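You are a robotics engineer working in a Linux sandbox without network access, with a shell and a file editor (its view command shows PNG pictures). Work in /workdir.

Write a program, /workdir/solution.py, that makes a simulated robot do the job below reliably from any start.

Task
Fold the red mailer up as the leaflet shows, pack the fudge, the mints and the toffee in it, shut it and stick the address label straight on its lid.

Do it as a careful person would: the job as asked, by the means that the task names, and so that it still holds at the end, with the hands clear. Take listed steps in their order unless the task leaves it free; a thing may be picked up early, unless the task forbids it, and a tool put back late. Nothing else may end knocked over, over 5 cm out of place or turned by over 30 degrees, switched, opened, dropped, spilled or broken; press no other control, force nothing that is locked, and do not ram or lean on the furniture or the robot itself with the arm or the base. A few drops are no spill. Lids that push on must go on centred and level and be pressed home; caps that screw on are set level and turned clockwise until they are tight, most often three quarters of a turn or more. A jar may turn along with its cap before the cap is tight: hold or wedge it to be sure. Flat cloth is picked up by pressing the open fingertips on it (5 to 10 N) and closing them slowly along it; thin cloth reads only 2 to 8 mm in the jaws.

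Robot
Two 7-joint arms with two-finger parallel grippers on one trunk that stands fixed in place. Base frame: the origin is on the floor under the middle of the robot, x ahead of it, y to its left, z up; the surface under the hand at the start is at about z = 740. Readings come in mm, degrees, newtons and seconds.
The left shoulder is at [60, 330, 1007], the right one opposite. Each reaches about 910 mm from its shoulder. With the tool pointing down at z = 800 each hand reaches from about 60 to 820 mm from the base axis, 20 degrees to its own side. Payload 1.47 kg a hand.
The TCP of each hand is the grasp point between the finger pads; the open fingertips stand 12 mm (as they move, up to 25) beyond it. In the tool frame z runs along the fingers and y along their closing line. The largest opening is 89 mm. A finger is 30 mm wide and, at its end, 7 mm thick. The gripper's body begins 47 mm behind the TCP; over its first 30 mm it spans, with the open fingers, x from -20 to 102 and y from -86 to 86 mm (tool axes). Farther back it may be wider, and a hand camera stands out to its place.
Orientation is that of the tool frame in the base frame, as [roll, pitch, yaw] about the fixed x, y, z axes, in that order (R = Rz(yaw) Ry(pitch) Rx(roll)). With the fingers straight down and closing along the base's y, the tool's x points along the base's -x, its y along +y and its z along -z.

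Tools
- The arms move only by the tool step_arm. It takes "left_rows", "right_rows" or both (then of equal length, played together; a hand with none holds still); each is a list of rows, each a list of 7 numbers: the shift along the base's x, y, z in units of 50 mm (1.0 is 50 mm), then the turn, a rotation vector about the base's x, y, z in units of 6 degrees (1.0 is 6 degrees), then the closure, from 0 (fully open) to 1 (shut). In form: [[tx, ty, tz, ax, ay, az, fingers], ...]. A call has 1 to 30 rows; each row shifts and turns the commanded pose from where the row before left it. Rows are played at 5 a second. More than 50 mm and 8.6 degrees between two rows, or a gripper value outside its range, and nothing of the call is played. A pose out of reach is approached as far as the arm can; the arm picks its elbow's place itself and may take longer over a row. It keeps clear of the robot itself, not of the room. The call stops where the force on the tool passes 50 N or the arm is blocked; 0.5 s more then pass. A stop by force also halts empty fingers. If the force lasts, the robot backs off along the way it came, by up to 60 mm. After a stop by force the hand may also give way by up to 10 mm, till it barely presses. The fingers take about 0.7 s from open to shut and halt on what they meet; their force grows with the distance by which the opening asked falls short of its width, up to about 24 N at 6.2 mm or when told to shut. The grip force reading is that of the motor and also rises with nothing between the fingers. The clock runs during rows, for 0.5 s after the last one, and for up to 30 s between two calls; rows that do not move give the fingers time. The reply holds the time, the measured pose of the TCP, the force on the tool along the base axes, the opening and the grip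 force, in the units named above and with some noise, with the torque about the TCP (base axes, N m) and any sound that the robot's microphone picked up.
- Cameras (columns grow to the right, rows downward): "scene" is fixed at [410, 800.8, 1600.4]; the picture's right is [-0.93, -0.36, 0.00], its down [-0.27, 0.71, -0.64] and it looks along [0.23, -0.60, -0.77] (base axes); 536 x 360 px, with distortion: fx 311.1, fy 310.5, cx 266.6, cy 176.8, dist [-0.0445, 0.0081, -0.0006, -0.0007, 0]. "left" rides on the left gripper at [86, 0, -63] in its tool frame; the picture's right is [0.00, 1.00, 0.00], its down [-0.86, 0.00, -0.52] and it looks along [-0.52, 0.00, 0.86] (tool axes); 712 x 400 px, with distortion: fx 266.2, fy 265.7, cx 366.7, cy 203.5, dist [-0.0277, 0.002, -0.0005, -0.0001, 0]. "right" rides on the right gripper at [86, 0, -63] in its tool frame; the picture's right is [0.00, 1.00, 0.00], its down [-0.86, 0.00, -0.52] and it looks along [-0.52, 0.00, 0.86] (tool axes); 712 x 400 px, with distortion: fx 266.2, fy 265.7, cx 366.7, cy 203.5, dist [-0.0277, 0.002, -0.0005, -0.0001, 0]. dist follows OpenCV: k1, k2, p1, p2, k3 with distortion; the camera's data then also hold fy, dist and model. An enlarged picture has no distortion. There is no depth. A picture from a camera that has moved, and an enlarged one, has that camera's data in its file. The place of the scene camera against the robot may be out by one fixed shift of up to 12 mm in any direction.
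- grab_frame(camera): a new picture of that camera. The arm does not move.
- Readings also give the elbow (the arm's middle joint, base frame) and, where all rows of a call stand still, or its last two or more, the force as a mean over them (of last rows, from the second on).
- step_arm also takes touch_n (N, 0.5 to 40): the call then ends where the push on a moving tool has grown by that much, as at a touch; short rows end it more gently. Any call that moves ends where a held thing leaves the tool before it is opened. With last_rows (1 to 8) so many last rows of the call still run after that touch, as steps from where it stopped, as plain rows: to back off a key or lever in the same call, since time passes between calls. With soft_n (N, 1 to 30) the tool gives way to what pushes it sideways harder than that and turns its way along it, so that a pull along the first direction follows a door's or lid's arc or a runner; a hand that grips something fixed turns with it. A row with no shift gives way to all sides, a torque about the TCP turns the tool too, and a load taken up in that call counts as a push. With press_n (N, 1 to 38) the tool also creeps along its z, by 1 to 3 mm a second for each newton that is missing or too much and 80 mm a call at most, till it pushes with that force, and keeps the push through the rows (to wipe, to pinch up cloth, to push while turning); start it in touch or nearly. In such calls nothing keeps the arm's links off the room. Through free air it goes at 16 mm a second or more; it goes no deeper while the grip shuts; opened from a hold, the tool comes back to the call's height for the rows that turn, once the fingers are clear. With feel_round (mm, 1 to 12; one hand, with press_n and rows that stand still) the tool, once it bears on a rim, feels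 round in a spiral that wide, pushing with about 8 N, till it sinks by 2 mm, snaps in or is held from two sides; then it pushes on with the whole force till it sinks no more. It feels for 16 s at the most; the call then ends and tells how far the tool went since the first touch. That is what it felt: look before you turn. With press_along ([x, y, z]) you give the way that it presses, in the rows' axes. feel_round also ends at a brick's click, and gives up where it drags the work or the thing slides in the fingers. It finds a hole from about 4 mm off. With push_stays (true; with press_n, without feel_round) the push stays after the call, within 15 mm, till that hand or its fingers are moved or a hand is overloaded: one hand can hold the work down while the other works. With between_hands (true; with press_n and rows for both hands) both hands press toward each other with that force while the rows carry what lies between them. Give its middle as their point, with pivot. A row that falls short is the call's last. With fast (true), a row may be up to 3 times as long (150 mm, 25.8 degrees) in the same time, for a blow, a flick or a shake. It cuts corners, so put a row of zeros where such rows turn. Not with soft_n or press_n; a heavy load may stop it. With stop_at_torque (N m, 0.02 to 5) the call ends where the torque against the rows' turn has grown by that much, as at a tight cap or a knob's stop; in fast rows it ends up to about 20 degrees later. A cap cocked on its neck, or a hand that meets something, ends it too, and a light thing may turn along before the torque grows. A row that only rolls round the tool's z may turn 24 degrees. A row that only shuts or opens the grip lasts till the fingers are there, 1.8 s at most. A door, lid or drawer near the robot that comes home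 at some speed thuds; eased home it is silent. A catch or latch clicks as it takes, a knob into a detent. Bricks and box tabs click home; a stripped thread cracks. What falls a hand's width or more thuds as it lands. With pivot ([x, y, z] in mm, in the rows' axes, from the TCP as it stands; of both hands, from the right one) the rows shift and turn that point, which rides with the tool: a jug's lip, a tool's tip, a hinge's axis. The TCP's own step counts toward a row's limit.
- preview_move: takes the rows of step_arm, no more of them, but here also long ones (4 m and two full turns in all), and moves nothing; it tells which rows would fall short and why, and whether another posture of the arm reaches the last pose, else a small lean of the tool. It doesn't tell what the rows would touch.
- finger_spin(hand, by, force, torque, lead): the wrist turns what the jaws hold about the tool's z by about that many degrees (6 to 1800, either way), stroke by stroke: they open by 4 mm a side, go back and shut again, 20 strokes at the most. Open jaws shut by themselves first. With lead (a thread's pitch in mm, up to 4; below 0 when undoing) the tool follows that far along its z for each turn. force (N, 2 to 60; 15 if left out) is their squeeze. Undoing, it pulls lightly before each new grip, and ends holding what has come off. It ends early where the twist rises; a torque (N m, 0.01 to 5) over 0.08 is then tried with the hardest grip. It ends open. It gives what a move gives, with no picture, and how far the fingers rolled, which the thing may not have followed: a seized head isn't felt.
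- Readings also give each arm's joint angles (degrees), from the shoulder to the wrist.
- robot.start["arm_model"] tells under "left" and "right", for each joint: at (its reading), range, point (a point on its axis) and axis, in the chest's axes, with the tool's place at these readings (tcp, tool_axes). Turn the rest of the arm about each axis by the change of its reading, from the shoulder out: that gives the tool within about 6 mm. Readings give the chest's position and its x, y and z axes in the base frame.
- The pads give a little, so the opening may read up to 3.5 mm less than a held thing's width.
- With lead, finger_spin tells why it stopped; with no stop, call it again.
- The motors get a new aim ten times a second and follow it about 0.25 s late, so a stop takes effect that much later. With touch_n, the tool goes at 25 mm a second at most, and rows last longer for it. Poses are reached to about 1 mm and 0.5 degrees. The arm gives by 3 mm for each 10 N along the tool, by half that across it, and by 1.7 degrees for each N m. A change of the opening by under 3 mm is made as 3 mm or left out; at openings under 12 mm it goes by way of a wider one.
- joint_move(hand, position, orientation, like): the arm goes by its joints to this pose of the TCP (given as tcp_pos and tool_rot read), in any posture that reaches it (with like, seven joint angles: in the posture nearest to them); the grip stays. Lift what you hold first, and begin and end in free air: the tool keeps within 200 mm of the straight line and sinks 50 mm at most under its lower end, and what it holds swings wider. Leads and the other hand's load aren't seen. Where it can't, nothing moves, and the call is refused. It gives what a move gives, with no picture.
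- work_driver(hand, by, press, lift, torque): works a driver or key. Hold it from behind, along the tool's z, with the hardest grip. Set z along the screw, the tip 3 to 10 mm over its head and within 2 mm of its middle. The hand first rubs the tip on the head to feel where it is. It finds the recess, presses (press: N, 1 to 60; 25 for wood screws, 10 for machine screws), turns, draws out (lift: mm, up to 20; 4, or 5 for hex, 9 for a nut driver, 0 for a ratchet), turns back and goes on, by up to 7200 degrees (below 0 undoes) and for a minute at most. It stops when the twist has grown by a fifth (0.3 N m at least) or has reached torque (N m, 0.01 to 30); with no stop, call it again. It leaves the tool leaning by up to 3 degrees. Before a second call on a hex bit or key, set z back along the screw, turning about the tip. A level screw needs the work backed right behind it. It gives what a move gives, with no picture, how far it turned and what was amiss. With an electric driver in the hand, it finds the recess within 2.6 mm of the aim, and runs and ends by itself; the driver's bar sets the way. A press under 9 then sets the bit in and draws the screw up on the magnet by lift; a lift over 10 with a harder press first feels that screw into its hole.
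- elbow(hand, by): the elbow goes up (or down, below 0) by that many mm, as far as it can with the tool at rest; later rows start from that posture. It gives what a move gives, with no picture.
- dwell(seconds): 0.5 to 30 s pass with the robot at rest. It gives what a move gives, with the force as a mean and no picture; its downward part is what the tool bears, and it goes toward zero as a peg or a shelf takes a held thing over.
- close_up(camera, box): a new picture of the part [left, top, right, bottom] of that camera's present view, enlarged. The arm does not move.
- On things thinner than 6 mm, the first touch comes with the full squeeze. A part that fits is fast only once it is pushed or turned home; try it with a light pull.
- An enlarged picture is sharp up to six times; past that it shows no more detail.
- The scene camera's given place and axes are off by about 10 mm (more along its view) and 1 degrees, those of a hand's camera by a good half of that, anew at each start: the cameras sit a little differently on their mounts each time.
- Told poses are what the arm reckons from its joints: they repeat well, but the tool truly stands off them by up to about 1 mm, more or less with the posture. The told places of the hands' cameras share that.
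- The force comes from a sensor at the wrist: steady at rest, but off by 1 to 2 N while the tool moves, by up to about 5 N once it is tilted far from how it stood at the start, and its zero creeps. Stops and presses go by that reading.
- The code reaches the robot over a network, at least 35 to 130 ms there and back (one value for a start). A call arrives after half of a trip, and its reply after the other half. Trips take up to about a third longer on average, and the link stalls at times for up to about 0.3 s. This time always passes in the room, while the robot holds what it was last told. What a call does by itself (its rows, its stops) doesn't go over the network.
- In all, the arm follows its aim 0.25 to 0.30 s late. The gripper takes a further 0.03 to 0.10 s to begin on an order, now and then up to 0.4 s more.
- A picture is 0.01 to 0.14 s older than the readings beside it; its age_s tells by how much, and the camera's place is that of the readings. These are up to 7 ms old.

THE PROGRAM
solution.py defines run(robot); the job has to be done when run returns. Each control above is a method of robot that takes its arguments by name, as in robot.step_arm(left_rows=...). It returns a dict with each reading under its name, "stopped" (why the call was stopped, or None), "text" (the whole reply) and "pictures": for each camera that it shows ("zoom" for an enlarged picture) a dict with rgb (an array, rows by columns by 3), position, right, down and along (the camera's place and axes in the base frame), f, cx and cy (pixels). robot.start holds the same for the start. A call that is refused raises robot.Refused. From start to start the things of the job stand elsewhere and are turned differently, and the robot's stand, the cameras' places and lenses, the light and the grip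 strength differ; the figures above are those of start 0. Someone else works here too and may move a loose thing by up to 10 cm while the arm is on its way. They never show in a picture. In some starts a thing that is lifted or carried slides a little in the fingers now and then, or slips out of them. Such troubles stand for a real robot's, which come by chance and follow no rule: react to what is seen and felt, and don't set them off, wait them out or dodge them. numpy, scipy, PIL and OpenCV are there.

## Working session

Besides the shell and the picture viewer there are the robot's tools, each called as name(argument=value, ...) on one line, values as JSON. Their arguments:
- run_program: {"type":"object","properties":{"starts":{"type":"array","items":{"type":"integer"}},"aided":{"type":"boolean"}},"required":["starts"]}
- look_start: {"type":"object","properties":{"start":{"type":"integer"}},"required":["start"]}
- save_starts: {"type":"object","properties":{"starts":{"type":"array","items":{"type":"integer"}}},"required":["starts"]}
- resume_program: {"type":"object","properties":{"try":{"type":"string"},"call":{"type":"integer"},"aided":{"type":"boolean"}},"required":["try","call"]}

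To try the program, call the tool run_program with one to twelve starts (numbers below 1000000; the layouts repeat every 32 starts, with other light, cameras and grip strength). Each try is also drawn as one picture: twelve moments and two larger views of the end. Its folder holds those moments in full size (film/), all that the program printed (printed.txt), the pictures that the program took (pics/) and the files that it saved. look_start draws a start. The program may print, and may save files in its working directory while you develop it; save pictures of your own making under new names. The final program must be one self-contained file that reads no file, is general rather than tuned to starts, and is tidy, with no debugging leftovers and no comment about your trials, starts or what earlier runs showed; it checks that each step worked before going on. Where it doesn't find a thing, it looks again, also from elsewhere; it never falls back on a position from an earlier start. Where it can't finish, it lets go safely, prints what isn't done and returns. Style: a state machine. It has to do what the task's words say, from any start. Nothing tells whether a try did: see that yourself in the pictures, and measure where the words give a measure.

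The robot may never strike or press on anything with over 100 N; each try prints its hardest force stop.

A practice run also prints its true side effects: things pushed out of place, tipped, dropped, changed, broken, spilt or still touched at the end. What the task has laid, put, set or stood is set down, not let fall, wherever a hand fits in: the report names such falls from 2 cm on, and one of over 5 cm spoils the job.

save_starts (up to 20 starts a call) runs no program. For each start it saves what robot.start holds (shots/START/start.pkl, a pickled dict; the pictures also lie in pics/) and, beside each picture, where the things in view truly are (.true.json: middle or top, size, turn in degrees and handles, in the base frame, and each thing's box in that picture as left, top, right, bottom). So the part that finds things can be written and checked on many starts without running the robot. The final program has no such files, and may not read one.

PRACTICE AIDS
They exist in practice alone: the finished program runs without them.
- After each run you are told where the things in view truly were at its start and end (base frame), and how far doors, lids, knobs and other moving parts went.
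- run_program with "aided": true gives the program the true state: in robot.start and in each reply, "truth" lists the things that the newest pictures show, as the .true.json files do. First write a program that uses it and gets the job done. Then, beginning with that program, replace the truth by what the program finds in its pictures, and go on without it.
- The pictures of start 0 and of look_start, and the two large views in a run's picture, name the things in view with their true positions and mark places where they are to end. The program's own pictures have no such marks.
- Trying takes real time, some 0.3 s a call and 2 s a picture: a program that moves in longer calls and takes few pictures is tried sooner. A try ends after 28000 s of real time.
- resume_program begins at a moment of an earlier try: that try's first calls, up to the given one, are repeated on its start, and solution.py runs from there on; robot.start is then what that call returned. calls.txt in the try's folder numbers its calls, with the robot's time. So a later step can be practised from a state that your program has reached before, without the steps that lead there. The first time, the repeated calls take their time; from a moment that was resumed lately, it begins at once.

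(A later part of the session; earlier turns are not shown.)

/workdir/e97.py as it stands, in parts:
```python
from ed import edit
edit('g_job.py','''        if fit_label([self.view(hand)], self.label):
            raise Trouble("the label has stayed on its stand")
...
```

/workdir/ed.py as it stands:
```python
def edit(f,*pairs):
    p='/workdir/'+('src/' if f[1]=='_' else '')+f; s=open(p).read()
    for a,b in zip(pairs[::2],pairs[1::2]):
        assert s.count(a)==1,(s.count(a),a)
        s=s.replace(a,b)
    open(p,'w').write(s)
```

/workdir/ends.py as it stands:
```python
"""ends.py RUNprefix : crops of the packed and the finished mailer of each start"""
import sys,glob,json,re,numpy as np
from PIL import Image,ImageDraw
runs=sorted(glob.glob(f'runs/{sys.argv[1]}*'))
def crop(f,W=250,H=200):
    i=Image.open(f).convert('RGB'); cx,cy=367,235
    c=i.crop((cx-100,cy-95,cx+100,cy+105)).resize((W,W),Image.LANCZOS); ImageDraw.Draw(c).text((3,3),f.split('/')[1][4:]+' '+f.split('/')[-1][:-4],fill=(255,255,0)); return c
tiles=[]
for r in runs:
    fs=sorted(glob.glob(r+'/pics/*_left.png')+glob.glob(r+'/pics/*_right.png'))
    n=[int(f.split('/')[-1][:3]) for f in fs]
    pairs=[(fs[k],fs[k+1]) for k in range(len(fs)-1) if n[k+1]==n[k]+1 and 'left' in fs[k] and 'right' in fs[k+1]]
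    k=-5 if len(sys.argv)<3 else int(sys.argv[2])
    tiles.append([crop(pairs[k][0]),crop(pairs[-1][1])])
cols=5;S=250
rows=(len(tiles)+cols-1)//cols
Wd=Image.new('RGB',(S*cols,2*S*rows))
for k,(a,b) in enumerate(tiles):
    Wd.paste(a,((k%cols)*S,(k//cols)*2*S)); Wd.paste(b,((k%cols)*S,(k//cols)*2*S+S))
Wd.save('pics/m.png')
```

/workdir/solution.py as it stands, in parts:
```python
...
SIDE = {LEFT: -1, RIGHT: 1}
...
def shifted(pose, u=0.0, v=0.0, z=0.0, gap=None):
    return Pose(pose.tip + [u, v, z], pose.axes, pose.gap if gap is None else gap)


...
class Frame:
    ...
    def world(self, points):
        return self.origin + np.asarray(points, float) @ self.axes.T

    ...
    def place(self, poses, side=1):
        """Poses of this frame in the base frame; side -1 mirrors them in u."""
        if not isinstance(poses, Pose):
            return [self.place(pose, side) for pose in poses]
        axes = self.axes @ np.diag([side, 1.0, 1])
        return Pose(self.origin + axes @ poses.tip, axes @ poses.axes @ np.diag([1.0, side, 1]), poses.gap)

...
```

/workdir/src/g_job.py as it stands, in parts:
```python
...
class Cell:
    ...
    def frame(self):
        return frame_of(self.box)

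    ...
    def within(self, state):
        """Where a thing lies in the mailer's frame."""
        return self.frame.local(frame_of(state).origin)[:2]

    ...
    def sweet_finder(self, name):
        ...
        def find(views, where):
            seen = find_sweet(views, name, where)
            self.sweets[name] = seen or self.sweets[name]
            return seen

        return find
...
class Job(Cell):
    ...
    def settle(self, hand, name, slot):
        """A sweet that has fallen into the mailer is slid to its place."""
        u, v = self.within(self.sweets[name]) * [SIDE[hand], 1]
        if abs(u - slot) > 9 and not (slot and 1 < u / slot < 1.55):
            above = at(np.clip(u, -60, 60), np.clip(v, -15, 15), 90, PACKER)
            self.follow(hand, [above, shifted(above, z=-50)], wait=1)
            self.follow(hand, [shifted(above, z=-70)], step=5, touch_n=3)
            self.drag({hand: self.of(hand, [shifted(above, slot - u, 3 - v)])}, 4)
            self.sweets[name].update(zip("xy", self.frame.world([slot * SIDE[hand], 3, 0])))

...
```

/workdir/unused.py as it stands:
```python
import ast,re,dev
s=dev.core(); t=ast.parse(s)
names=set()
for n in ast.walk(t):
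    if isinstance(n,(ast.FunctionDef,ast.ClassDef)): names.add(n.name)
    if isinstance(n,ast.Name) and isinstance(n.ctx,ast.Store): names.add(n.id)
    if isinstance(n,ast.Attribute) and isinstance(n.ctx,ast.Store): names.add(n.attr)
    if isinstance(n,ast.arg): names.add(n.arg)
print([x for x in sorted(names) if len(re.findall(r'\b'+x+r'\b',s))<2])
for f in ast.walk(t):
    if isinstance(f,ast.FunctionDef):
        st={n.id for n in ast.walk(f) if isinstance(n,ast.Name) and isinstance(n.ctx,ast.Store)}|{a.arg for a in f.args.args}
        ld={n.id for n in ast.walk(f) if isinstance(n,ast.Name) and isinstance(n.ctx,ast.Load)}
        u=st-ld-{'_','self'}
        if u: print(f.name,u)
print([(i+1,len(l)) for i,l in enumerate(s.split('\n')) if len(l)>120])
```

View /workdir/pics/m2.png

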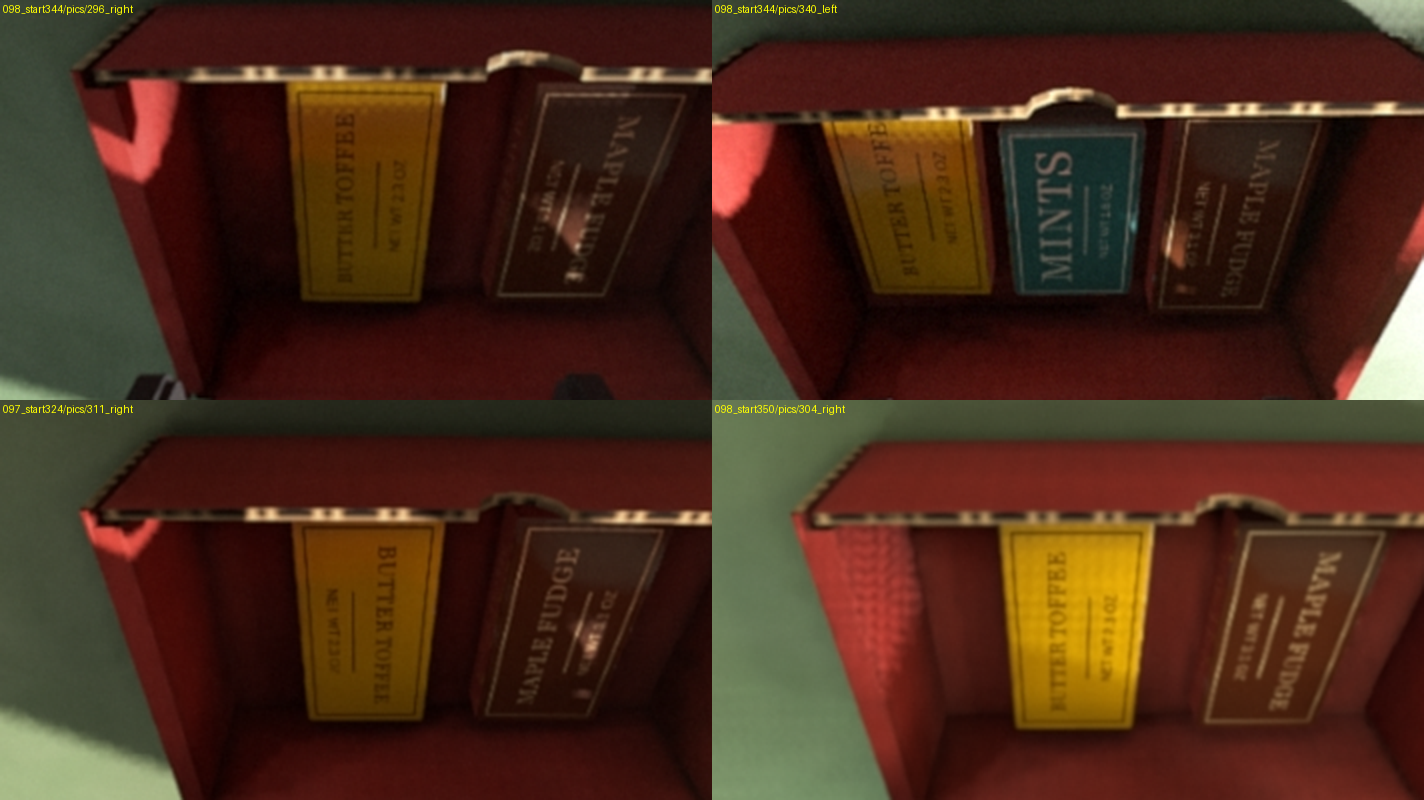

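```bash
cd /workdir && cat > e99.py <<'E'
from ed import edit
edit('g_job.py','''        """A sweet that has fallen into the mailer is slid to its place."""
        u, v = self.within(self.sweets[name]) * [SIDE[hand], 1]
        if abs(u - slot) > 9 and not (slot and 1 < u / slot < 1.55):
''','''        """A sweet that lies astray in the mailer is slid to its place, but never to the front, where the flap goes."""
        u, v = self.within(self.sweets[name]) * [SIDE[hand], 1]
        if v < 0 or abs(u - slot) > 9 and not (slot and 1 < u / slot < 1.55):
''','''[shifted(above, slot - u, 3 - v)]''','''[shifted(above, slot - u, max(0, 9 - v))]''',
'''            self.sweets[name] = seen
        self.settle(hand, name, slot)
''','''            # Between the jaws, the hand knows the sweet's place better than the camera does.
            self.sweets[name].update(zip("xy", self.frame.world([slot * SIDE[hand], self.within(seen)[1], 0])))
        self.settle(hand, name, slot)
''')
E
python3 e99.py && python3 unused.py; awk 'length>120' src/g_job.py; python3 build.py most=12; timeout 300 python3 dry.py 3 5 | tail -5; python3 build.py final; cp solution.py final_099.py; diff final_097.py final_099.py; python3 ends.py 098
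```

```text
['__call__']
[]
The mailer is packed, shut and labelled.
3 calls 254 clock 692 reposes 22 B 513 40 {'pack:rroom': 3} 11s
The mailer is packed, shut and labelled.
5 calls 243 clock 665 reposes 22 B 462 10 {'stick_label:rreach': -5} 9s
1676c1676
<         """A sweet that has fallen into the mailer is slid to its place."""
---
>         """A sweet that lies astray in the mailer is slid to its place, but never to the front, where the flap goes."""
1678c1678
<         if abs(u - slot) > 9 and not (slot and 1 < u / slot < 1.55):
---
>         if v < 0 or abs(u - slot) > 9 and not (slot and 1 < u / slot < 1.55):
1682c1682
<             self.drag({hand: self.of(hand, [shifted(above, slot - u, 3 - v)])}, 4)
---
>             self.drag({hand: self.of(hand, [shifted(above, slot - u, max(0, 9 - v))])}, 4)
1717c1717,1718
<             self.sweets[name] = seen
---
>             # Between the jaws, the hand knows the sweet's place better than the camera does.
>             self.sweets[name].update(zip("xy", self.frame.world([slot * SIDE[hand], self.within(seen)[1], 0])))
```

View /workdir/pics/m.png

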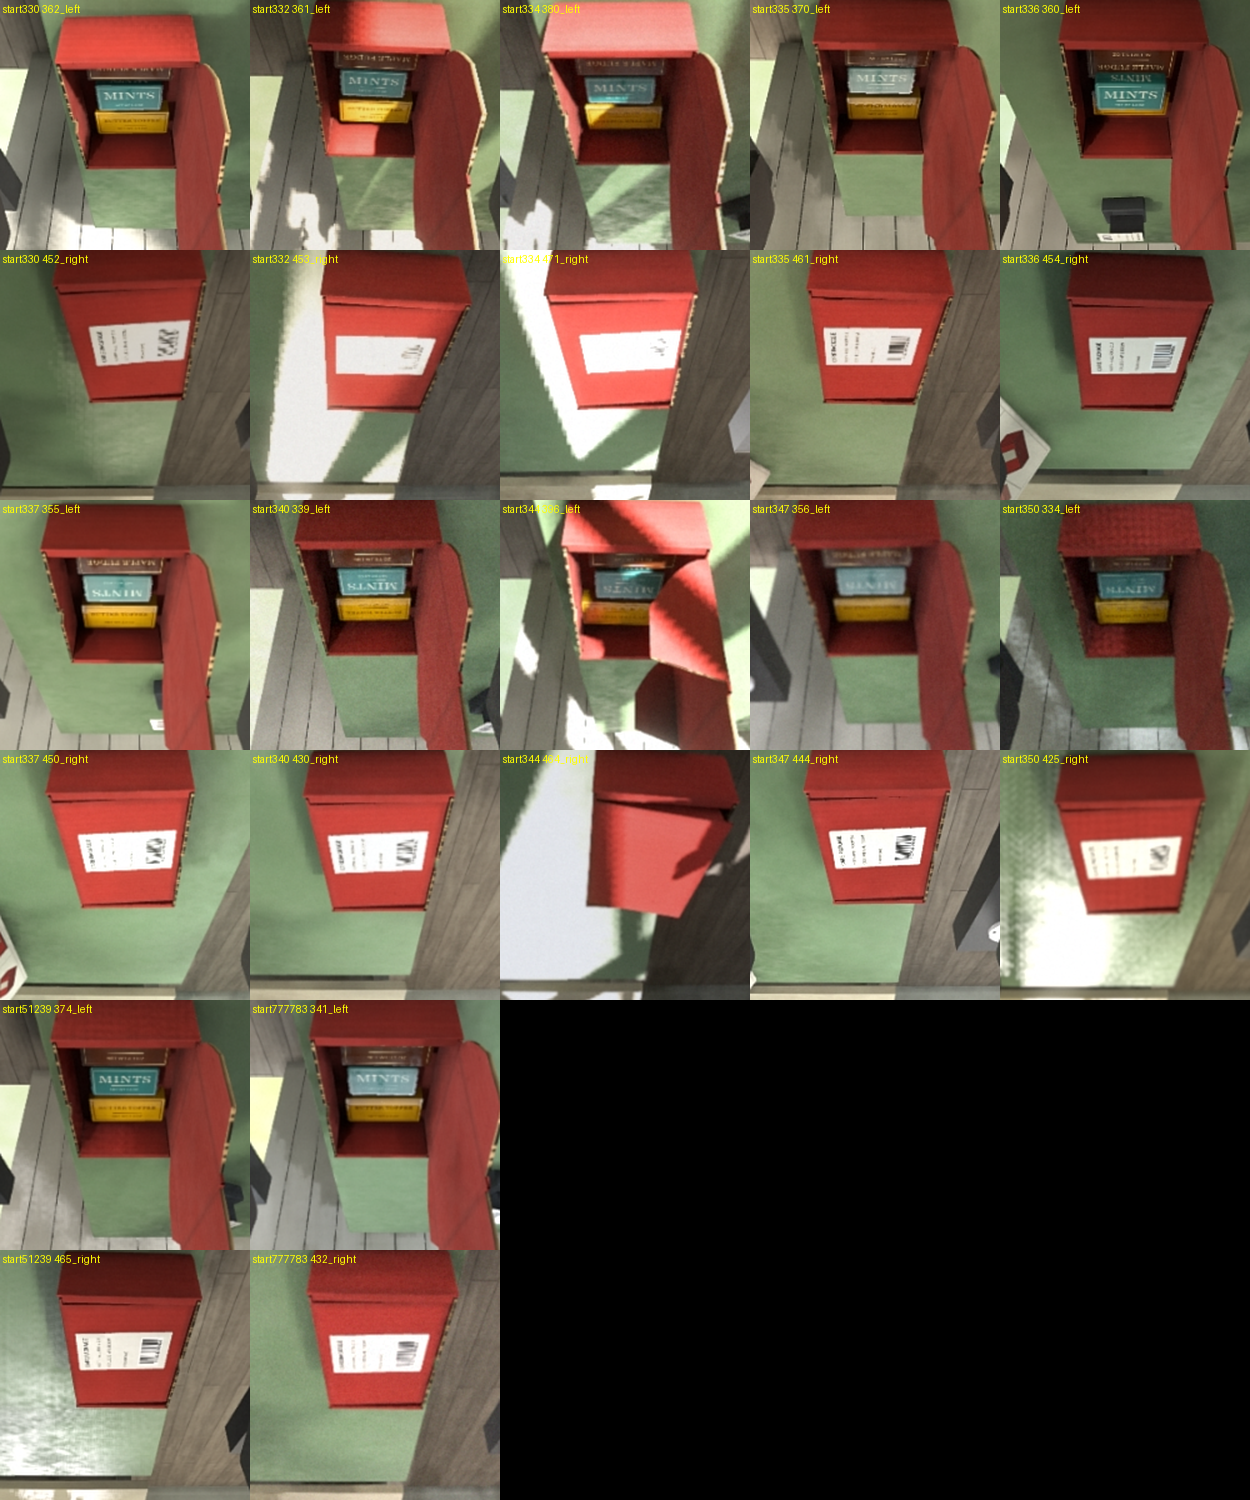

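run_program(starts=[344,352,355,357,362,368,370,373,376,380,383,90521])

```text
start 344: the program ran to its end; ended at 873 s after 377 calls; force stops 0; side effects: none; picture: runs/099_start344/film.png
truly, at the start (base frame, mm): red mailer middle [588.0, 4.0, 741.0], turned -87.0 degrees; fudge middle [600.0, 343.0, 749.0], turned 98.0 degrees; red mailer inside top [592.0, 4.0, 743.0], turned -87.0 degrees; mints middle [815.0, 242.0, 749.0], turned 176.0 degrees; toffee middle [566.0, -326.0, 749.0], turned 50.0 degrees; address label middle [692.0, -392.0, 810.0], turned -90.0 degrees; red mailer left front ear middle [495.0, 125.0, 741.0], turned to -0.0 degrees (shut 90.0, open 0.0); red mailer right front ear middle [508.0, -127.0, 741.0], turned to -0.0 degrees (shut 90.0, open 0.0); red mailer left inner wall middle [578.0, 200.0, 741.0], turned to 0.0 degrees (shut 90.0, open 0.0); red mailer left wall top middle [580.0, 168.0, 741.0], turned to 0.0 degrees (shut 90.0, open 0.0); red mailer left outer wall middle [581.0, 136.0, 741.0], turned to -0.0 degrees (shut 90.0, open 0.0); red mailer right inner wall middle [599.0, -193.0, 741.0], turned to 0.0 degrees (shut 90.0, open 0.0); red mailer right wall top middle [597.0, -161.0, 741.0], turned to 0.0 degrees (shut 90.0, open 0.0); red mailer front wall middle [501.0, -1.0, 741.0], turned to 0.0 degrees (shut 90.0, open 0.0); red mailer right outer wall middle [595.0, -129.0, 741.0], turned to -0.0 degrees (shut 90.0, open 0.0); red mailer left back ear middle [668.0, 134.0, 741.0], turned to 0.0 degrees (shut 90.0, open 0.0)
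truly, at the end (base frame, mm): address label middle [561.0, -15.0, 799.0], turned -95.0 degrees; red mailer left wall top middle [568.0, 108.0, 800.0], turned to 88.3 degrees (shut 90.0, open 0.0); red mailer right wall top middle [553.0, -92.0, 800.0], turned to 89.3 degrees (shut 90.0, open 0.0); red mailer left outer wall middle [568.0, 111.0, 771.0], turned to 89.5 degrees (shut 90.0, open 0.0); red mailer right outer wall middle [553.0, -95.0, 771.0], turned to 89.5 degrees (shut 90.0, open 0.0); red mailer left lid wing middle [567.0, 100.0, 776.0], turned to 90.0 degrees (shut 90.0, open 0.0); red mailer left inner wall middle [567.0, 104.0, 771.0], turned to 91.0 degrees (shut 90.0, open 0.0); red mailer right lid wing middle [554.0, -84.0, 776.0], turned to 89.6 degrees (shut 90.0, open 0.0); red mailer right inner wall middle [554.0, -88.0, 771.0], turned to 90.0 degrees (shut 90.0, open 0.0); red mailer front wall middle [501.0, 12.0, 770.0], turned to 89.4 degrees (shut 90.0, open 0.0); red mailer tuck flap middle [504.0, 12.0, 769.0], turned to 88.0 degrees (shut 90.0, open 0.0); red mailer lid middle [561.0, 8.0, 797.0], turned to 91.5 degrees (shut 90.0, open 0.0); label stand middle [701.0, -392.0, 775.0], turned -90.0 degrees
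truly, parts that move: red mailer left front ear turns from 90 (shut) to 0 (open) degrees: -0 at the start, -70.6 to 172 on the way, 89.5 at the end; red mailer right front ear turns from 90 (shut) to 0 (open) degrees: -0 at the start, -70.6 to 172 on the way, 89.5 at the end; red mailer left inner wall turns from 90 (shut) to 0 (open) degrees: 0 at the start, 0 to 109.9 on the way, 91 at the end; red mailer left wall top turns from 90 (shut) to 0 (open) degrees: 0 at the start, -0.5 to 97.6 on the way, 88.3 at the end; red mailer left outer wall turns from 90 (shut) to 0 (open) degrees: -0 at the start, -0.2 to 90.4 on the way, 89.5 at the end; red mailer right inner wall turns from 90 (shut) to 0 (open) degrees: 0 at the start, 0 to 108.3 on the way, 90 at the end; red mailer right wall top turns from 90 (shut) to 0 (open) degrees: 0 at the start, 0 to 97.1 on the way, 89.3 at the end; red mailer front wall turns from 90 (shut) to 0 (open) degrees: 0 at the start, -4.4 to 159.1 on the way, 89.4 at the end
The mailer is packed, shut and labelled.

start 352: the program ran to its end; ended at 894 s after 391 calls; force stops 0; side effects: none; picture: runs/099_start352/film.png
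truly, at the start (base frame, mm): red mailer middle [525.0, 89.0, 741.0], turned -85.0 degrees; fudge middle [572.0, 452.0, 749.0], turned 178.0 degrees; red mailer inside top [529.0, 90.0, 743.0], turned -85.0 degrees; mints middle [502.0, 538.0, 749.0], turned -22.0 degrees; toffee middle [504.0, -200.0, 749.0], turned -159.0 degrees; address label middle [749.0, -229.0, 810.0], turned -56.0 degrees; red mailer right front ear middle [450.0, -44.0, 741.0], turned to -0.0 degrees (shut 90.0, open 0.0); red mailer right inner wall middle [543.0, -106.0, 741.0], turned to 0.0 degrees (shut 90.0, open 0.0); red mailer right wall top middle [540.0, -75.0, 741.0], turned to 0.0 degrees (shut 90.0, open 0.0); red mailer right outer wall middle [537.0, -43.0, 741.0], turned to -0.0 degrees (shut 90.0, open 0.0); red mailer left inner wall middle [506.0, 285.0, 741.0], turned to 0.0 degrees (shut 90.0, open 0.0); red mailer left wall top middle [509.0, 253.0, 741.0], turned to 0.0 degrees (shut 90.0, open 0.0); red mailer right back ear middle [623.0, -28.0, 741.0], turned to 0.0 degrees (shut 90.0, open 0.0); red mailer front wall middle [437.0, 81.0, 741.0], turned to 0.0 degrees (shut 90.0, open 0.0); red mailer left outer wall middle [512.0, 221.0, 741.0], turned to -0.0 degrees (shut 90.0, open 0.0); red mailer left front ear middle [426.0, 207.0, 741.0], turned to -0.0 degrees (shut 90.0, open 0.0)
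truly, at the end (base frame, mm): address label middle [466.0, -19.0, 799.0], turned -88.0 degrees; red mailer left wall top middle [460.0, 100.0, 800.0], turned to 88.4 degrees (shut 90.0, open 0.0); red mailer right wall top middle [468.0, -100.0, 800.0], turned to 81.5 degrees (shut 90.0, open 0.0); red mailer left outer wall middle [460.0, 104.0, 771.0], turned to 89.5 degrees (shut 90.0, open 0.0); red mailer left lid wing middle [461.0, 92.0, 776.0], turned to 89.9 degrees (shut 90.0, open 0.0); red mailer right outer wall middle [468.0, -103.0, 771.0], turned to 89.6 degrees (shut 90.0, open 0.0); red mailer left inner wall middle [460.0, 97.0, 771.0], turned to 90.9 degrees (shut 90.0, open 0.0); red mailer right lid wing middle [468.0, -92.0, 776.0], turned to 90.1 degrees (shut 90.0, open 0.0); red mailer right inner wall middle [468.0, -96.0, 772.0], turned to 97.7 degrees (shut 90.0, open 0.0); red mailer lid middle [465.0, 0.0, 797.0], turned to 91.5 degrees (shut 90.0, open 0.0); red mailer front wall middle [405.0, -2.0, 770.0], turned to 89.4 degrees (shut 90.0, open 0.0); red mailer tuck flap middle [408.0, -2.0, 769.0], turned to 88.0 degrees (shut 90.0, open 0.0); red mailer back wall middle [523.0, 3.0, 771.0], turned to 90.8 degrees (shut 90.0, open 0.0)
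truly, parts that move: red mailer right front ear turns from 90 (shut) to 0 (open) degrees: -0 at the start, -75.7 to 172 on the way, 89.5 at the end; red mailer right inner wall turns from 90 (shut) to 0 (open) degrees: 0 at the start, 0 to 110.2 on the way, 97.7 at the end; red mailer right wall top turns from 90 (shut) to 0 (open) degrees: 0 at the start, 0 to 98 on the way, 81.5 at the end; red mailer right outer wall turns from 90 (shut) to 0 (open) degrees: -0 at the start, -0 to 90.4 on the way, 89.6 at the end; red mailer left inner wall turns from 90 (shut) to 0 (open) degrees: 0 at the start, 0 to 110.6 on the way, 90.9 at the end; red mailer left wall top turns from 90 (shut) to 0 (open) degrees: 0 at the start, -0.5 to 89.7 on the way, 88.4 at the end; red mailer right back ear turns from 90 (shut) to 0 (open) degrees: 0 at the start, -46.6 to 170.6 on the way, 89.5 at the end; red mailer front wall turns from 90 (shut) to 0 (open) degrees: 0 at the start, -4.2 to 160.5 on the way, 89.4 at the end
pack: the fingers don't get round the toffee
The mailer is packed, shut and labelled.

start 355: the program ran to its end; ended at 955 s after 399 calls; force stops 0; side effects: none; picture: runs/099_start355/film.png
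truly, at the start (base frame, mm): red mailer middle [542.0, 93.0, 741.0], turned -84.0 degrees; fudge middle [764.0, 316.0, 749.0], turned 36.0 degrees; red mailer inside top [546.0, 93.0, 743.0], turned -84.0 degrees; mints middle [511.0, 415.0, 749.0], turned 114.0 degrees; toffee middle [857.0, -85.0, 749.0], turned -29.0 degrees; address label middle [682.0, -317.0, 810.0], turned -108.0 degrees; red mailer left front ear middle [443.0, 210.0, 741.0], turned to -0.0 degrees (shut 90.0, open 0.0); red mailer left wall top middle [525.0, 257.0, 741.0], turned to 0.0 degrees (shut 90.0, open 0.0); red mailer left outer wall middle [528.0, 225.0, 741.0], turned to -0.0 degrees (shut 90.0, open 0.0); red mailer left inner wall middle [522.0, 289.0, 741.0], turned to 0.0 degrees (shut 90.0, open 0.0); red mailer right front ear middle [468.0, -41.0, 741.0], turned to -0.0 degrees (shut 90.0, open 0.0); red mailer right wall top middle [558.0, -71.0, 741.0], turned to 0.0 degrees (shut 90.0, open 0.0); red mailer right inner wall middle [561.0, -103.0, 741.0], turned to 0.0 degrees (shut 90.0, open 0.0); red mailer right outer wall middle [555.0, -39.0, 741.0], turned to -0.0 degrees (shut 90.0, open 0.0); red mailer left back ear middle [615.0, 227.0, 741.0], turned to 0.0 degrees (shut 90.0, open 0.0); red mailer front wall middle [454.0, 84.0, 741.0], turned to 0.0 degrees (shut 90.0, open 0.0)
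truly, at the end (base frame, mm): address label middle [507.0, 21.0, 800.0], turned -92.0 degrees; red mailer left wall top middle [511.0, 138.0, 800.0], turned to 89.3 degrees (shut 90.0, open 0.0); red mailer left outer wall middle [511.0, 141.0, 771.0], turned to 89.5 degrees (shut 90.0, open 0.0); red mailer left lid wing middle [511.0, 130.0, 776.0], turned to 90.2 degrees (shut 90.0, open 0.0); red mailer left inner wall middle [511.0, 134.0, 771.0], turned to 90.0 degrees (shut 90.0, open 0.0); red mailer right wall top middle [504.0, -62.0, 800.0], turned to 89.8 degrees (shut 90.0, open 0.0); red mailer lid middle [508.0, 38.0, 797.0], turned to 91.5 degrees (shut 90.0, open 0.0); red mailer right outer wall middle [504.0, -65.0, 771.0], turned to 89.5 degrees (shut 90.0, open 0.0); red mailer right lid wing middle [505.0, -54.0, 776.0], turned to 90.5 degrees (shut 90.0, open 0.0); red mailer right inner wall middle [504.0, -58.0, 771.0], turned to 89.5 degrees (shut 90.0, open 0.0); red mailer front wall middle [448.0, 40.0, 770.0], turned to 89.4 degrees (shut 90.0, open 0.0); red mailer tuck flap middle [452.0, 40.0, 769.0], turned to 88.0 degrees (shut 90.0, open 0.0); red mailer back wall middle [566.0, 36.0, 771.0], turned to 90.8 degrees (shut 90.0, open 0.0); label stand middle [690.0, -320.0, 775.0], turned -108.0 degrees
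truly, parts that move: red mailer left front ear turns from 90 (shut) to 0 (open) degrees: -0 at the start, -73.5 to 172 on the way, 89.5 at the end; red mailer left wall top turns from 90 (shut) to 0 (open) degrees: 0 at the start, -0.5 to 96.4 on the way, 89.3 at the end; red mailer left outer wall turns from 90 (shut) to 0 (open) degrees: -0 at the start, -0 to 90.5 on the way, 89.5 at the end; red mailer left inner wall turns from 90 (shut) to 0 (open) degrees: 0 at the start, 0 to 110.4 on the way, 90 at the end; red mailer right front ear turns from 90 (shut) to 0 (open) degrees: -0 at the start, -73.5 to 172 on the way, 89.5 at the end; red mailer right wall top turns from 90 (shut) to 0 (open) degrees: 0 at the start, 0 to 95.7 on the way, 89.8 at the end; red mailer right inner wall turns from 90 (shut) to 0 (open) degrees: 0 at the start, 0 to 109 on the way, 89.5 at the end; red mailer right outer wall turns from 90 (shut) to 0 (open) degrees: -0 at the start, -0 to 90.4 on the way, 89.5 at the end
pack: the mints slipped out
pack: the mints slipped out
The mailer is packed, shut and labelled.

start 357: the program ran to its end; ended at 848 s after 368 calls; force stops 0; side effects: none; picture: runs/099_start357/film.png
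truly, at the start (base frame, mm): red mailer middle [547.0, -63.0, 741.0], turned -86.0 degrees; fudge middle [487.0, 246.0, 749.0], turned 78.0 degrees; red mailer inside top [551.0, -63.0, 743.0], turned -86.0 degrees; mints middle [707.0, 182.0, 749.0], turned 173.0 degrees; toffee middle [523.0, -378.0, 749.0], turned -128.0 degrees; address label middle [690.0, -278.0, 810.0], turned -83.0 degrees; red mailer right front ear middle [470.0, -195.0, 741.0], turned to -0.0 degrees (shut 90.0, open 0.0); red mailer right inner wall middle [561.0, -260.0, 741.0], turned to 0.0 degrees (shut 90.0, open 0.0); red mailer right wall top middle [559.0, -228.0, 741.0], turned to 0.0 degrees (shut 90.0, open 0.0); red mailer right outer wall middle [557.0, -196.0, 741.0], turned to -0.0 degrees (shut 90.0, open 0.0); red mailer left front ear middle [452.0, 56.0, 741.0], turned to -0.0 degrees (shut 90.0, open 0.0); red mailer front wall middle [460.0, -69.0, 741.0], turned to 0.0 degrees (shut 90.0, open 0.0); red mailer left inner wall middle [534.0, 133.0, 741.0], turned to 0.0 degrees (shut 90.0, open 0.0); red mailer left wall top middle [536.0, 101.0, 741.0], turned to 0.0 degrees (shut 90.0, open 0.0); red mailer right back ear middle [643.0, -183.0, 741.0], turned to 0.0 degrees (shut 90.0, open 0.0); red mailer left outer wall middle [538.0, 69.0, 741.0], turned to -0.0 degrees (shut 90.0, open 0.0)
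truly, at the end (base frame, mm): address label middle [457.0, -8.0, 799.0], turned -93.0 degrees; red mailer left wall top middle [460.0, 112.0, 800.0], turned to 88.5 degrees (shut 90.0, open 0.0); red mailer right wall top middle [452.0, -89.0, 800.0], turned to 89.1 degrees (shut 90.0, open 0.0); red mailer left outer wall middle [460.0, 115.0, 771.0], turned to 89.5 degrees (shut 90.0, open 0.0); red mailer left lid wing middle [460.0, 103.0, 776.0], turned to 90.1 degrees (shut 90.0, open 0.0); red mailer left inner wall middle [459.0, 108.0, 771.0], turned to 90.7 degrees (shut 90.0, open 0.0); red mailer right outer wall middle [451.0, -92.0, 771.0], turned to 89.5 degrees (shut 90.0, open 0.0); red mailer right lid wing middle [452.0, -80.0, 776.0], turned to 90.1 degrees (shut 90.0, open 0.0); red mailer right inner wall middle [452.0, -85.0, 771.0], turned to 90.2 degrees (shut 90.0, open 0.0); red mailer lid middle [456.0, 12.0, 797.0], turned to 91.5 degrees (shut 90.0, open 0.0); red mailer front wall middle [396.0, 14.0, 770.0], turned to 89.4 degrees (shut 90.0, open 0.0); red mailer tuck flap middle [399.0, 14.0, 769.0], turned to 88.0 degrees (shut 90.0, open 0.0); red mailer back wall middle [514.0, 9.0, 771.0], turned to 90.8 degrees (shut 90.0, open 0.0); label stand middle [699.0, -277.0, 775.0], turned -83.0 degrees
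truly, parts that move: red mailer right front ear turns from 90 (shut) to 0 (open) degrees: -0 at the start, -76.1 to 172 on the way, 89.5 at the end; red mailer right inner wall turns from 90 (shut) to 0 (open) degrees: 0 at the start, 0 to 110.6 on the way, 90.2 at the end; red mailer right wall top turns from 90 (shut) to 0 (open) degrees: 0 at the start, 0 to 94.9 on the way, 89.1 at the end; red mailer right outer wall turns from 90 (shut) to 0 (open) degrees: -0 at the start, -0 to 90.4 on the way, 89.5 at the end; red mailer left front ear turns from 90 (shut) to 0 (open) degrees: -0 at the start, -76.1 to 172 on the way, 89.5 at the end; red mailer front wall turns from 90 (shut) to 0 (open) degrees: 0 at the start, -4.4 to 160.6 on the way, 89.4 at the end; red mailer left inner wall turns from 90 (shut) to 0 (open) degrees: 0 at the start, 0 to 109.9 on the way, 90.7 at the end; red mailer left wall top turns from 90 (shut) to 0 (open) degrees: 0 at the start, -0.5 to 92.1 on the way, 88.5 at the end
The mailer is packed, shut and labelled.

start 362: the program ran to its end; ended at 986 s after 429 calls; force stops 0; side effects: none; picture: runs/099_start362/film.png
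truly, at the start (base frame, mm): red mailer middle [502.0, 115.0, 741.0], turned -114.0 degrees; fudge middle [477.0, 410.0, 749.0], turned -41.0 degrees; red mailer inside top [506.0, 114.0, 743.0], turned -114.0 degrees; mints middle [634.0, 503.0, 749.0], turned 98.0 degrees; toffee middle [409.0, -132.0, 749.0], turned -3.0 degrees; address label middle [660.0, -145.0, 810.0], turned -93.0 degrees; red mailer right inner wall middle [421.0, -64.0, 741.0], turned to 0.0 degrees (shut 90.0, open 0.0); red mailer left front ear middle [474.0, 266.0, 742.0], turned to -0.0 degrees (shut 90.0, open 0.0); red mailer right wall top middle [434.0, -35.0, 741.0], turned to 0.0 degrees (shut 90.0, open 0.0); red mailer right outer wall middle [448.0, -5.0, 741.0], turned to 0.0 degrees (shut 90.0, open 0.0); red mailer right front ear middle [371.0, 36.0, 741.0], turned to -0.0 degrees (shut 90.0, open 0.0); red mailer right back ear middle [529.0, -35.0, 741.0], turned to 0.0 degrees (shut 90.0, open 0.0); red mailer left wall top middle [569.0, 266.0, 742.0], turned to -0.0 degrees (shut 90.0, open 0.0); red mailer left inner wall middle [582.0, 295.0, 742.0], turned to -0.0 degrees (shut 90.0, open 0.0); red mailer left outer wall middle [556.0, 236.0, 742.0], turned to -0.0 degrees (shut 90.0, open 0.0); red mailer front wall middle [422.0, 151.0, 741.0], turned to 0.0 degrees (shut 90.0, open 0.0)
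truly, at the end (base frame, mm): address label middle [400.0, -16.0, 799.0], turned -92.0 degrees; red mailer left wall top middle [408.0, 102.0, 800.0], turned to 88.2 degrees (shut 90.0, open 0.0); red mailer right wall top middle [400.0, -98.0, 799.0], turned to 91.0 degrees (shut 90.0, open 0.0); red mailer left outer wall middle [408.0, 106.0, 771.0], turned to 89.5 degrees (shut 90.0, open 0.0); red mailer left lid wing middle [408.0, 94.0, 776.0], turned to 90.4 degrees (shut 90.0, open 0.0); red mailer right outer wall middle [400.0, -101.0, 771.0], turned to 89.5 degrees (shut 90.0, open 0.0); red mailer left inner wall middle [408.0, 99.0, 771.0], turned to 91.1 degrees (shut 90.0, open 0.0); red mailer right lid wing middle [401.0, -90.0, 776.0], turned to 90.3 degrees (shut 90.0, open 0.0); red mailer right inner wall middle [401.0, -94.0, 771.0], turned to 88.3 degrees (shut 90.0, open 0.0); red mailer lid middle [405.0, 2.0, 797.0], turned to 91.5 degrees (shut 90.0, open 0.0); red mailer front wall middle [345.0, 4.0, 770.0], turned to 89.4 degrees (shut 90.0, open 0.0); red mailer tuck flap middle [348.0, 4.0, 769.0], turned to 88.0 degrees (shut 90.0, open 0.0); red mailer back wall middle [463.0, 0.0, 771.0], turned to 90.8 degrees (shut 90.0, open 0.0); label stand middle [669.0, -145.0, 775.0], turned -93.0 degrees
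truly, parts that move: red mailer right inner wall turns from 90 (shut) to 0 (open) degrees: 0 at the start, 0 to 100.3 on the way, 88.3 at the end; red mailer left front ear turns from 90 (shut) to 0 (open) degrees: -0 at the start, -75.2 to 172 on the way, 89.5 at the end; red mailer right wall top turns from 90 (shut) to 0 (open) degrees: 0 at the start, 0 to 94.5 on the way, 91 at the end; red mailer right outer wall turns from 90 (shut) to 0 (open) degrees: 0 at the start, -0.1 to 90.5 on the way, 89.5 at the end; red mailer right front ear turns from 90 (shut) to 0 (open) degrees: -0 at the start, -75.2 to 172 on the way, 89.5 at the end; red mailer right back ear turns from 90 (shut) to 0 (open) degrees: 0 at the start, -51.7 to 169.2 on the way, 89.5 at the end; red mailer left wall top turns from 90 (shut) to 0 (open) degrees: -0 at the start, -0.5 to 95 on the way, 88.2 at the end; red mailer left inner wall turns from 90 (shut) to 0 (open) degrees: -0 at the start, -0 to 109.8 on the way, 91.1 at the end
pack: the mints slipped out
pack: the mints slipped out
The mailer is packed, shut and labelled.

start 368: the program ran to its end; ended at 914 s after 409 calls; force stops 0; side effects: none; picture: runs/099_start368/film.png
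truly, at the start (base frame, mm): red mailer middle [419.0, -148.0, 741.0], turned -72.0 degrees; fudge middle [394.0, 202.0, 749.0], turned -99.0 degrees; red mailer inside top [423.0, -147.0, 743.0], turned -72.0 degrees; mints middle [502.0, 236.0, 749.0], turned 74.0 degrees; toffee middle [326.0, -427.0, 749.0], turned 114.0 degrees; address label middle [422.0, -437.0, 810.0], turned -85.0 degrees; red mailer left inner wall middle [359.0, 39.0, 741.0], turned to 0.0 degrees (shut 90.0, open 0.0); red mailer left wall top middle [369.0, 9.0, 741.0], turned to 0.0 degrees (shut 90.0, open 0.0); label stand middle [431.0, -436.0, 775.0], turned -85.0 degrees; red mailer left outer wall middle [379.0, -22.0, 741.0], turned to -0.0 degrees (shut 90.0, open 0.0); red mailer left back ear middle [463.0, -2.0, 741.0], turned to 0.0 degrees (shut 90.0, open 0.0); red mailer right front ear middle [375.0, -295.0, 741.0], turned to -0.0 degrees (shut 90.0, open 0.0); red mailer left front ear middle [298.0, -55.0, 741.0], turned to -0.0 degrees (shut 90.0, open 0.0); red mailer right inner wall middle [479.0, -336.0, 741.0], turned to 0.0 degrees (shut 90.0, open 0.0); red mailer right wall top middle [469.0, -306.0, 741.0], turned to 0.0 degrees (shut 90.0, open 0.0); red mailer right outer wall middle [459.0, -275.0, 741.0], turned to -0.0 degrees (shut 90.0, open 0.0)
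truly, at the end (base frame, mm): address label middle [449.0, 4.0, 799.0], turned -93.0 degrees; red mailer left wall top middle [451.0, 129.0, 800.0], turned to 85.0 degrees (shut 90.0, open 0.0); red mailer left outer wall middle [451.0, 133.0, 771.0], turned to 89.5 degrees (shut 90.0, open 0.0); red mailer left lid wing middle [451.0, 121.0, 776.0], turned to 90.1 degrees (shut 90.0, open 0.0); red mailer left inner wall middle [451.0, 125.0, 772.0], turned to 94.3 degrees (shut 90.0, open 0.0); label stand middle [431.0, -436.0, 775.0], turned -85.0 degrees; red mailer right wall top middle [443.0, -71.0, 799.0], turned to 92.1 degrees (shut 90.0, open 0.0); red mailer right outer wall middle [443.0, -74.0, 771.0], turned to 89.5 degrees (shut 90.0, open 0.0); red mailer right lid wing middle [444.0, -63.0, 776.0], turned to 90.0 degrees (shut 90.0, open 0.0); red mailer right inner wall middle [443.0, -67.0, 771.0], turned to 87.2 degrees (shut 90.0, open 0.0); red mailer lid middle [448.0, 29.0, 797.0], turned to 91.5 degrees (shut 90.0, open 0.0); red mailer front wall middle [388.0, 31.0, 770.0], turned to 89.4 degrees (shut 90.0, open 0.0); red mailer back wall middle [506.0, 27.0, 771.0], turned to 90.8 degrees (shut 90.0, open 0.0); mailer leaflet middle [735.0, 240.0, 873.0], turned -80.0 degrees
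truly, parts that move: red mailer left inner wall turns from 90 (shut) to 0 (open) degrees: 0 at the start, 0 to 119.8 on the way, 94.3 at the end; red mailer left wall top turns from 90 (shut) to 0 (open) degrees: 0 at the start, -0.5 to 86.7 on the way, 85 at the end; red mailer left outer wall turns from 90 (shut) to 0 (open) degrees: -0 at the start, -0.1 to 90.4 on the way, 89.5 at the end; red mailer left back ear turns from 90 (shut) to 0 (open) degrees: 0 at the start, -35.2 to 167.7 on the way, 89.5 at the end; red mailer right front ear turns from 90 (shut) to 0 (open) degrees: -0 at the start, -75.1 to 172 on the way, 89.5 at the end; red mailer left front ear turns from 90 (shut) to 0 (open) degrees: -0 at the start, -75.1 to 172 on the way, 89.5 at the end; red mailer right inner wall turns from 90 (shut) to 0 (open) degrees: 0 at the start, 0 to 99 on the way, 87.2 at the end; red mailer right wall top turns from 90 (shut) to 0 (open) degrees: 0 at the start, 0 to 94.8 on the way, 92.1 at the end
The mailer is packed, shut and labelled.

start 370: the program ran to its end; ended at 865 s after 378 calls; force stops 0; side effects: none; picture: runs/099_start370/film.png
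truly, at the start (base frame, mm): red mailer middle [520.0, 41.0, 741.0], turned -116.0 degrees; fudge middle [670.0, 250.0, 749.0], turned -27.0 degrees; red mailer inside top [523.0, 40.0, 743.0], turned -116.0 degrees; mints middle [476.0, 449.0, 749.0], turned 121.0 degrees; toffee middle [629.0, -434.0, 749.0], turned -47.0 degrees; address label middle [695.0, -229.0, 810.0], turned -74.0 degrees; red mailer left front ear middle [496.0, 192.0, 741.0], turned to -0.0 degrees (shut 90.0, open 0.0); red mailer left inner wall middle [605.0, 219.0, 741.0], turned to 0.0 degrees (shut 90.0, open 0.0); red mailer left wall top middle [591.0, 190.0, 741.0], turned to 0.0 degrees (shut 90.0, open 0.0); red mailer left outer wall middle [577.0, 161.0, 741.0], turned to -0.0 degrees (shut 90.0, open 0.0); red mailer front wall middle [441.0, 79.0, 741.0], turned to 0.0 degrees (shut 90.0, open 0.0); red mailer right inner wall middle [435.0, -136.0, 741.0], turned to 0.0 degrees (shut 90.0, open 0.0); red mailer right wall top middle [449.0, -107.0, 741.0], turned to 0.0 degrees (shut 90.0, open 0.0); red mailer right outer wall middle [463.0, -78.0, 741.0], turned to -0.0 degrees (shut 90.0, open 0.0); red mailer right back ear middle [543.0, -110.0, 741.0], turned to 0.0 degrees (shut 90.0, open 0.0); red mailer left back ear middle [652.0, 117.0, 741.0], turned to 0.0 degrees (shut 90.0, open 0.0)
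truly, at the end (base frame, mm): address label middle [462.0, -73.0, 800.0], turned -94.0 degrees; red mailer right wall top middle [454.0, -150.0, 800.0], turned to 89.0 degrees (shut 90.0, open 0.0); red mailer right outer wall middle [454.0, -154.0, 771.0], turned to 89.5 degrees (shut 90.0, open 0.0); red mailer right lid wing middle [455.0, -142.0, 776.0], turned to 90.4 degrees (shut 90.0, open 0.0); red mailer right inner wall middle [454.0, -147.0, 771.0], turned to 90.3 degrees (shut 90.0, open 0.0); red mailer left wall top middle [467.0, 50.0, 800.0], turned to 89.2 degrees (shut 90.0, open 0.0); red mailer lid middle [461.0, -50.0, 797.0], turned to 91.5 degrees (shut 90.0, open 0.0); red mailer front wall middle [401.0, -47.0, 770.0], turned to 89.4 degrees (shut 90.0, open 0.0); red mailer tuck flap middle [405.0, -47.0, 769.0], turned to 88.0 degrees (shut 90.0, open 0.0); red mailer left outer wall middle [467.0, 53.0, 771.0], turned to 89.5 degrees (shut 90.0, open 0.0); red mailer left lid wing middle [467.0, 41.0, 776.0], turned to 90.3 degrees (shut 90.0, open 0.0); red mailer left inner wall middle [467.0, 46.0, 771.0], turned to 90.1 degrees (shut 90.0, open 0.0); red mailer back wall middle [519.0, -54.0, 771.0], turned to 90.8 degrees (shut 90.0, open 0.0); label stand middle [704.0, -227.0, 775.0], turned -74.0 degrees
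truly, parts that move: red mailer left front ear turns from 90 (shut) to 0 (open) degrees: -0 at the start, -76 to 172 on the way, 89.5 at the end; red mailer left inner wall turns from 90 (shut) to 0 (open) degrees: 0 at the start, 0 to 110.6 on the way, 90.1 at the end; red mailer left wall top turns from 90 (shut) to 0 (open) degrees: 0 at the start, 0 to 97.5 on the way, 89.2 at the end; red mailer left outer wall turns from 90 (shut) to 0 (open) degrees: -0 at the start, -0 to 90.4 on the way, 89.5 at the end; red mailer front wall turns from 90 (shut) to 0 (open) degrees: 0 at the start, -4.9 to 160.6 on the way, 89.4 at the end; red mailer right inner wall turns from 90 (shut) to 0 (open) degrees: 0 at the start, 0 to 110.4 on the way, 90.3 at the end; red mailer right wall top turns from 90 (shut) to 0 (open) degrees: 0 at the start, -0.6 to 94.3 on the way, 89 at the end; red mailer right outer wall turns from 90 (shut) to 0 (open) degrees: -0 at the start, -0.1 to 90.4 on the way, 89.5 at the end
The mailer is packed, shut and labelled.

start 373: the program ran to its end; ended at 839 s after 375 calls; force stops 0; side effects: none; picture: runs/099_start373/film.png
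truly, at the start (base frame, mm): red mailer middle [527.0, 19.0, 741.0], turned -88.0 degrees; fudge middle [460.0, 326.0, 749.0], turned 175.0 degrees; red mailer inside top [531.0, 19.0, 743.0], turned -88.0 degrees; mints middle [617.0, 325.0, 749.0], turned 162.0 degrees; toffee middle [424.0, -323.0, 749.0], turned -165.0 degrees; address label middle [570.0, -351.0, 810.0], turned -73.0 degrees; red mailer right front ear middle [444.0, -109.0, 741.0], turned to -0.0 degrees (shut 90.0, open 0.0); red mailer right wall top middle [531.0, -146.0, 741.0], turned to 0.0 degrees (shut 90.0, open 0.0); red mailer right outer wall middle [530.0, -114.0, 741.0], turned to -0.0 degrees (shut 90.0, open 0.0); red mailer right inner wall middle [532.0, -178.0, 741.0], turned to 0.0 degrees (shut 90.0, open 0.0); red mailer left front ear middle [437.0, 143.0, 741.0], turned to -0.0 degrees (shut 90.0, open 0.0); red mailer left wall top middle [522.0, 184.0, 741.0], turned to 0.0 degrees (shut 90.0, open 0.0); red mailer left outer wall middle [523.0, 151.0, 741.0], turned to -0.0 degrees (shut 90.0, open 0.0); red mailer left inner wall middle [522.0, 216.0, 741.0], turned to 0.0 degrees (shut 90.0, open 0.0); red mailer front wall middle [439.0, 17.0, 741.0], turned to 0.0 degrees (shut 90.0, open 0.0); red mailer right back ear middle [617.0, -105.0, 741.0], turned to 0.0 degrees (shut 90.0, open 0.0)
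truly, at the end (base frame, mm): address label middle [415.0, -20.0, 799.0], turned -93.0 degrees; red mailer right wall top middle [411.0, -100.0, 799.0], turned to 91.2 degrees (shut 90.0, open 0.0); red mailer left wall top middle [420.0, 101.0, 800.0], turned to 87.3 degrees (shut 90.0, open 0.0); red mailer right outer wall middle [411.0, -103.0, 771.0], turned to 89.5 degrees (shut 90.0, open 0.0); red mailer left outer wall middle [420.0, 104.0, 771.0], turned to 89.5 degrees (shut 90.0, open 0.0); red mailer right lid wing middle [412.0, -91.0, 776.0], turned to 90.2 degrees (shut 90.0, open 0.0); red mailer left lid wing middle [420.0, 91.0, 776.0], turned to 94.5 degrees (shut 90.0, open 0.0); red mailer left inner wall middle [419.0, 97.0, 771.0], turned to 92.0 degrees (shut 90.0, open 0.0); red mailer right inner wall middle [411.0, -96.0, 771.0], turned to 88.1 degrees (shut 90.0, open 0.0); label stand middle [578.0, -348.0, 775.0], turned -73.0 degrees; red mailer lid middle [416.0, 1.0, 797.0], turned to 91.5 degrees (shut 90.0, open 0.0); red mailer front wall middle [356.0, 3.0, 770.0], turned to 89.4 degrees (shut 90.0, open 0.0); red mailer back wall middle [474.0, -2.0, 771.0], turned to 90.8 degrees (shut 90.0, open 0.0)
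truly, parts that move: red mailer right front ear turns from 90 (shut) to 0 (open) degrees: -0 at the start, -75.9 to 172 on the way, 89.5 at the end; red mailer right wall top turns from 90 (shut) to 0 (open) degrees: 0 at the start, 0 to 95.5 on the way, 91.2 at the end; red mailer right outer wall turns from 90 (shut) to 0 (open) degrees: -0 at the start, -0 to 90.5 on the way, 89.5 at the end; red mailer right inner wall turns from 90 (shut) to 0 (open) degrees: 0 at the start, 0 to 100 on the way, 88.1 at the end; red mailer left front ear turns from 90 (shut) to 0 (open) degrees: -0 at the start, -75.9 to 172 on the way, 89.5 at the end; red mailer left wall top turns from 90 (shut) to 0 (open) degrees: 0 at the start, -0.6 to 88.4 on the way, 87.3 at the end; red mailer left outer wall turns from 90 (shut) to 0 (open) degrees: -0 at the start, -0.1 to 90.5 on the way, 89.5 at the end; red mailer left inner wall turns from 90 (shut) to 0 (open) degrees: 0 at the start, 0 to 109 on the way, 92 at the end
The mailer is packed, shut and labelled.

start 376: the program ran to its end; ended at 834 s after 362 calls; force stops 0; side effects: none; picture: runs/099_start376/film.png
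truly, at the start (base frame, mm): red mailer middle [588.0, 4.0, 741.0], turned -87.0 degrees; fudge middle [600.0, 343.0, 749.0], turned 98.0 degrees; red mailer inside top [592.0, 4.0, 743.0], turned -87.0 degrees; mints middle [815.0, 242.0, 749.0], turned 176.0 degrees; toffee middle [566.0, -326.0, 749.0], turned 50.0 degrees; address label middle [692.0, -392.0, 810.0], turned -90.0 degrees; red mailer left inner wall middle [578.0, 200.0, 741.0], turned to 0.0 degrees (shut 90.0, open 0.0); red mailer left wall top middle [580.0, 168.0, 741.0], turned to 0.0 degrees (shut 90.0, open 0.0); red mailer left front ear middle [495.0, 125.0, 741.0], turned to -0.0 degrees (shut 90.0, open 0.0); red mailer right front ear middle [508.0, -127.0, 741.0], turned to -0.0 degrees (shut 90.0, open 0.0); red mailer left outer wall middle [581.0, 136.0, 741.0], turned to -0.0 degrees (shut 90.0, open 0.0); red mailer right wall top middle [597.0, -161.0, 741.0], turned to 0.0 degrees (shut 90.0, open 0.0); red mailer right outer wall middle [595.0, -129.0, 741.0], turned to -0.0 degrees (shut 90.0, open 0.0); red mailer right inner wall middle [599.0, -193.0, 741.0], turned to 0.0 degrees (shut 90.0, open 0.0); red mailer left back ear middle [668.0, 134.0, 741.0], turned to 0.0 degrees (shut 90.0, open 0.0); red mailer front wall middle [501.0, -1.0, 741.0], turned to 0.0 degrees (shut 90.0, open 0.0)
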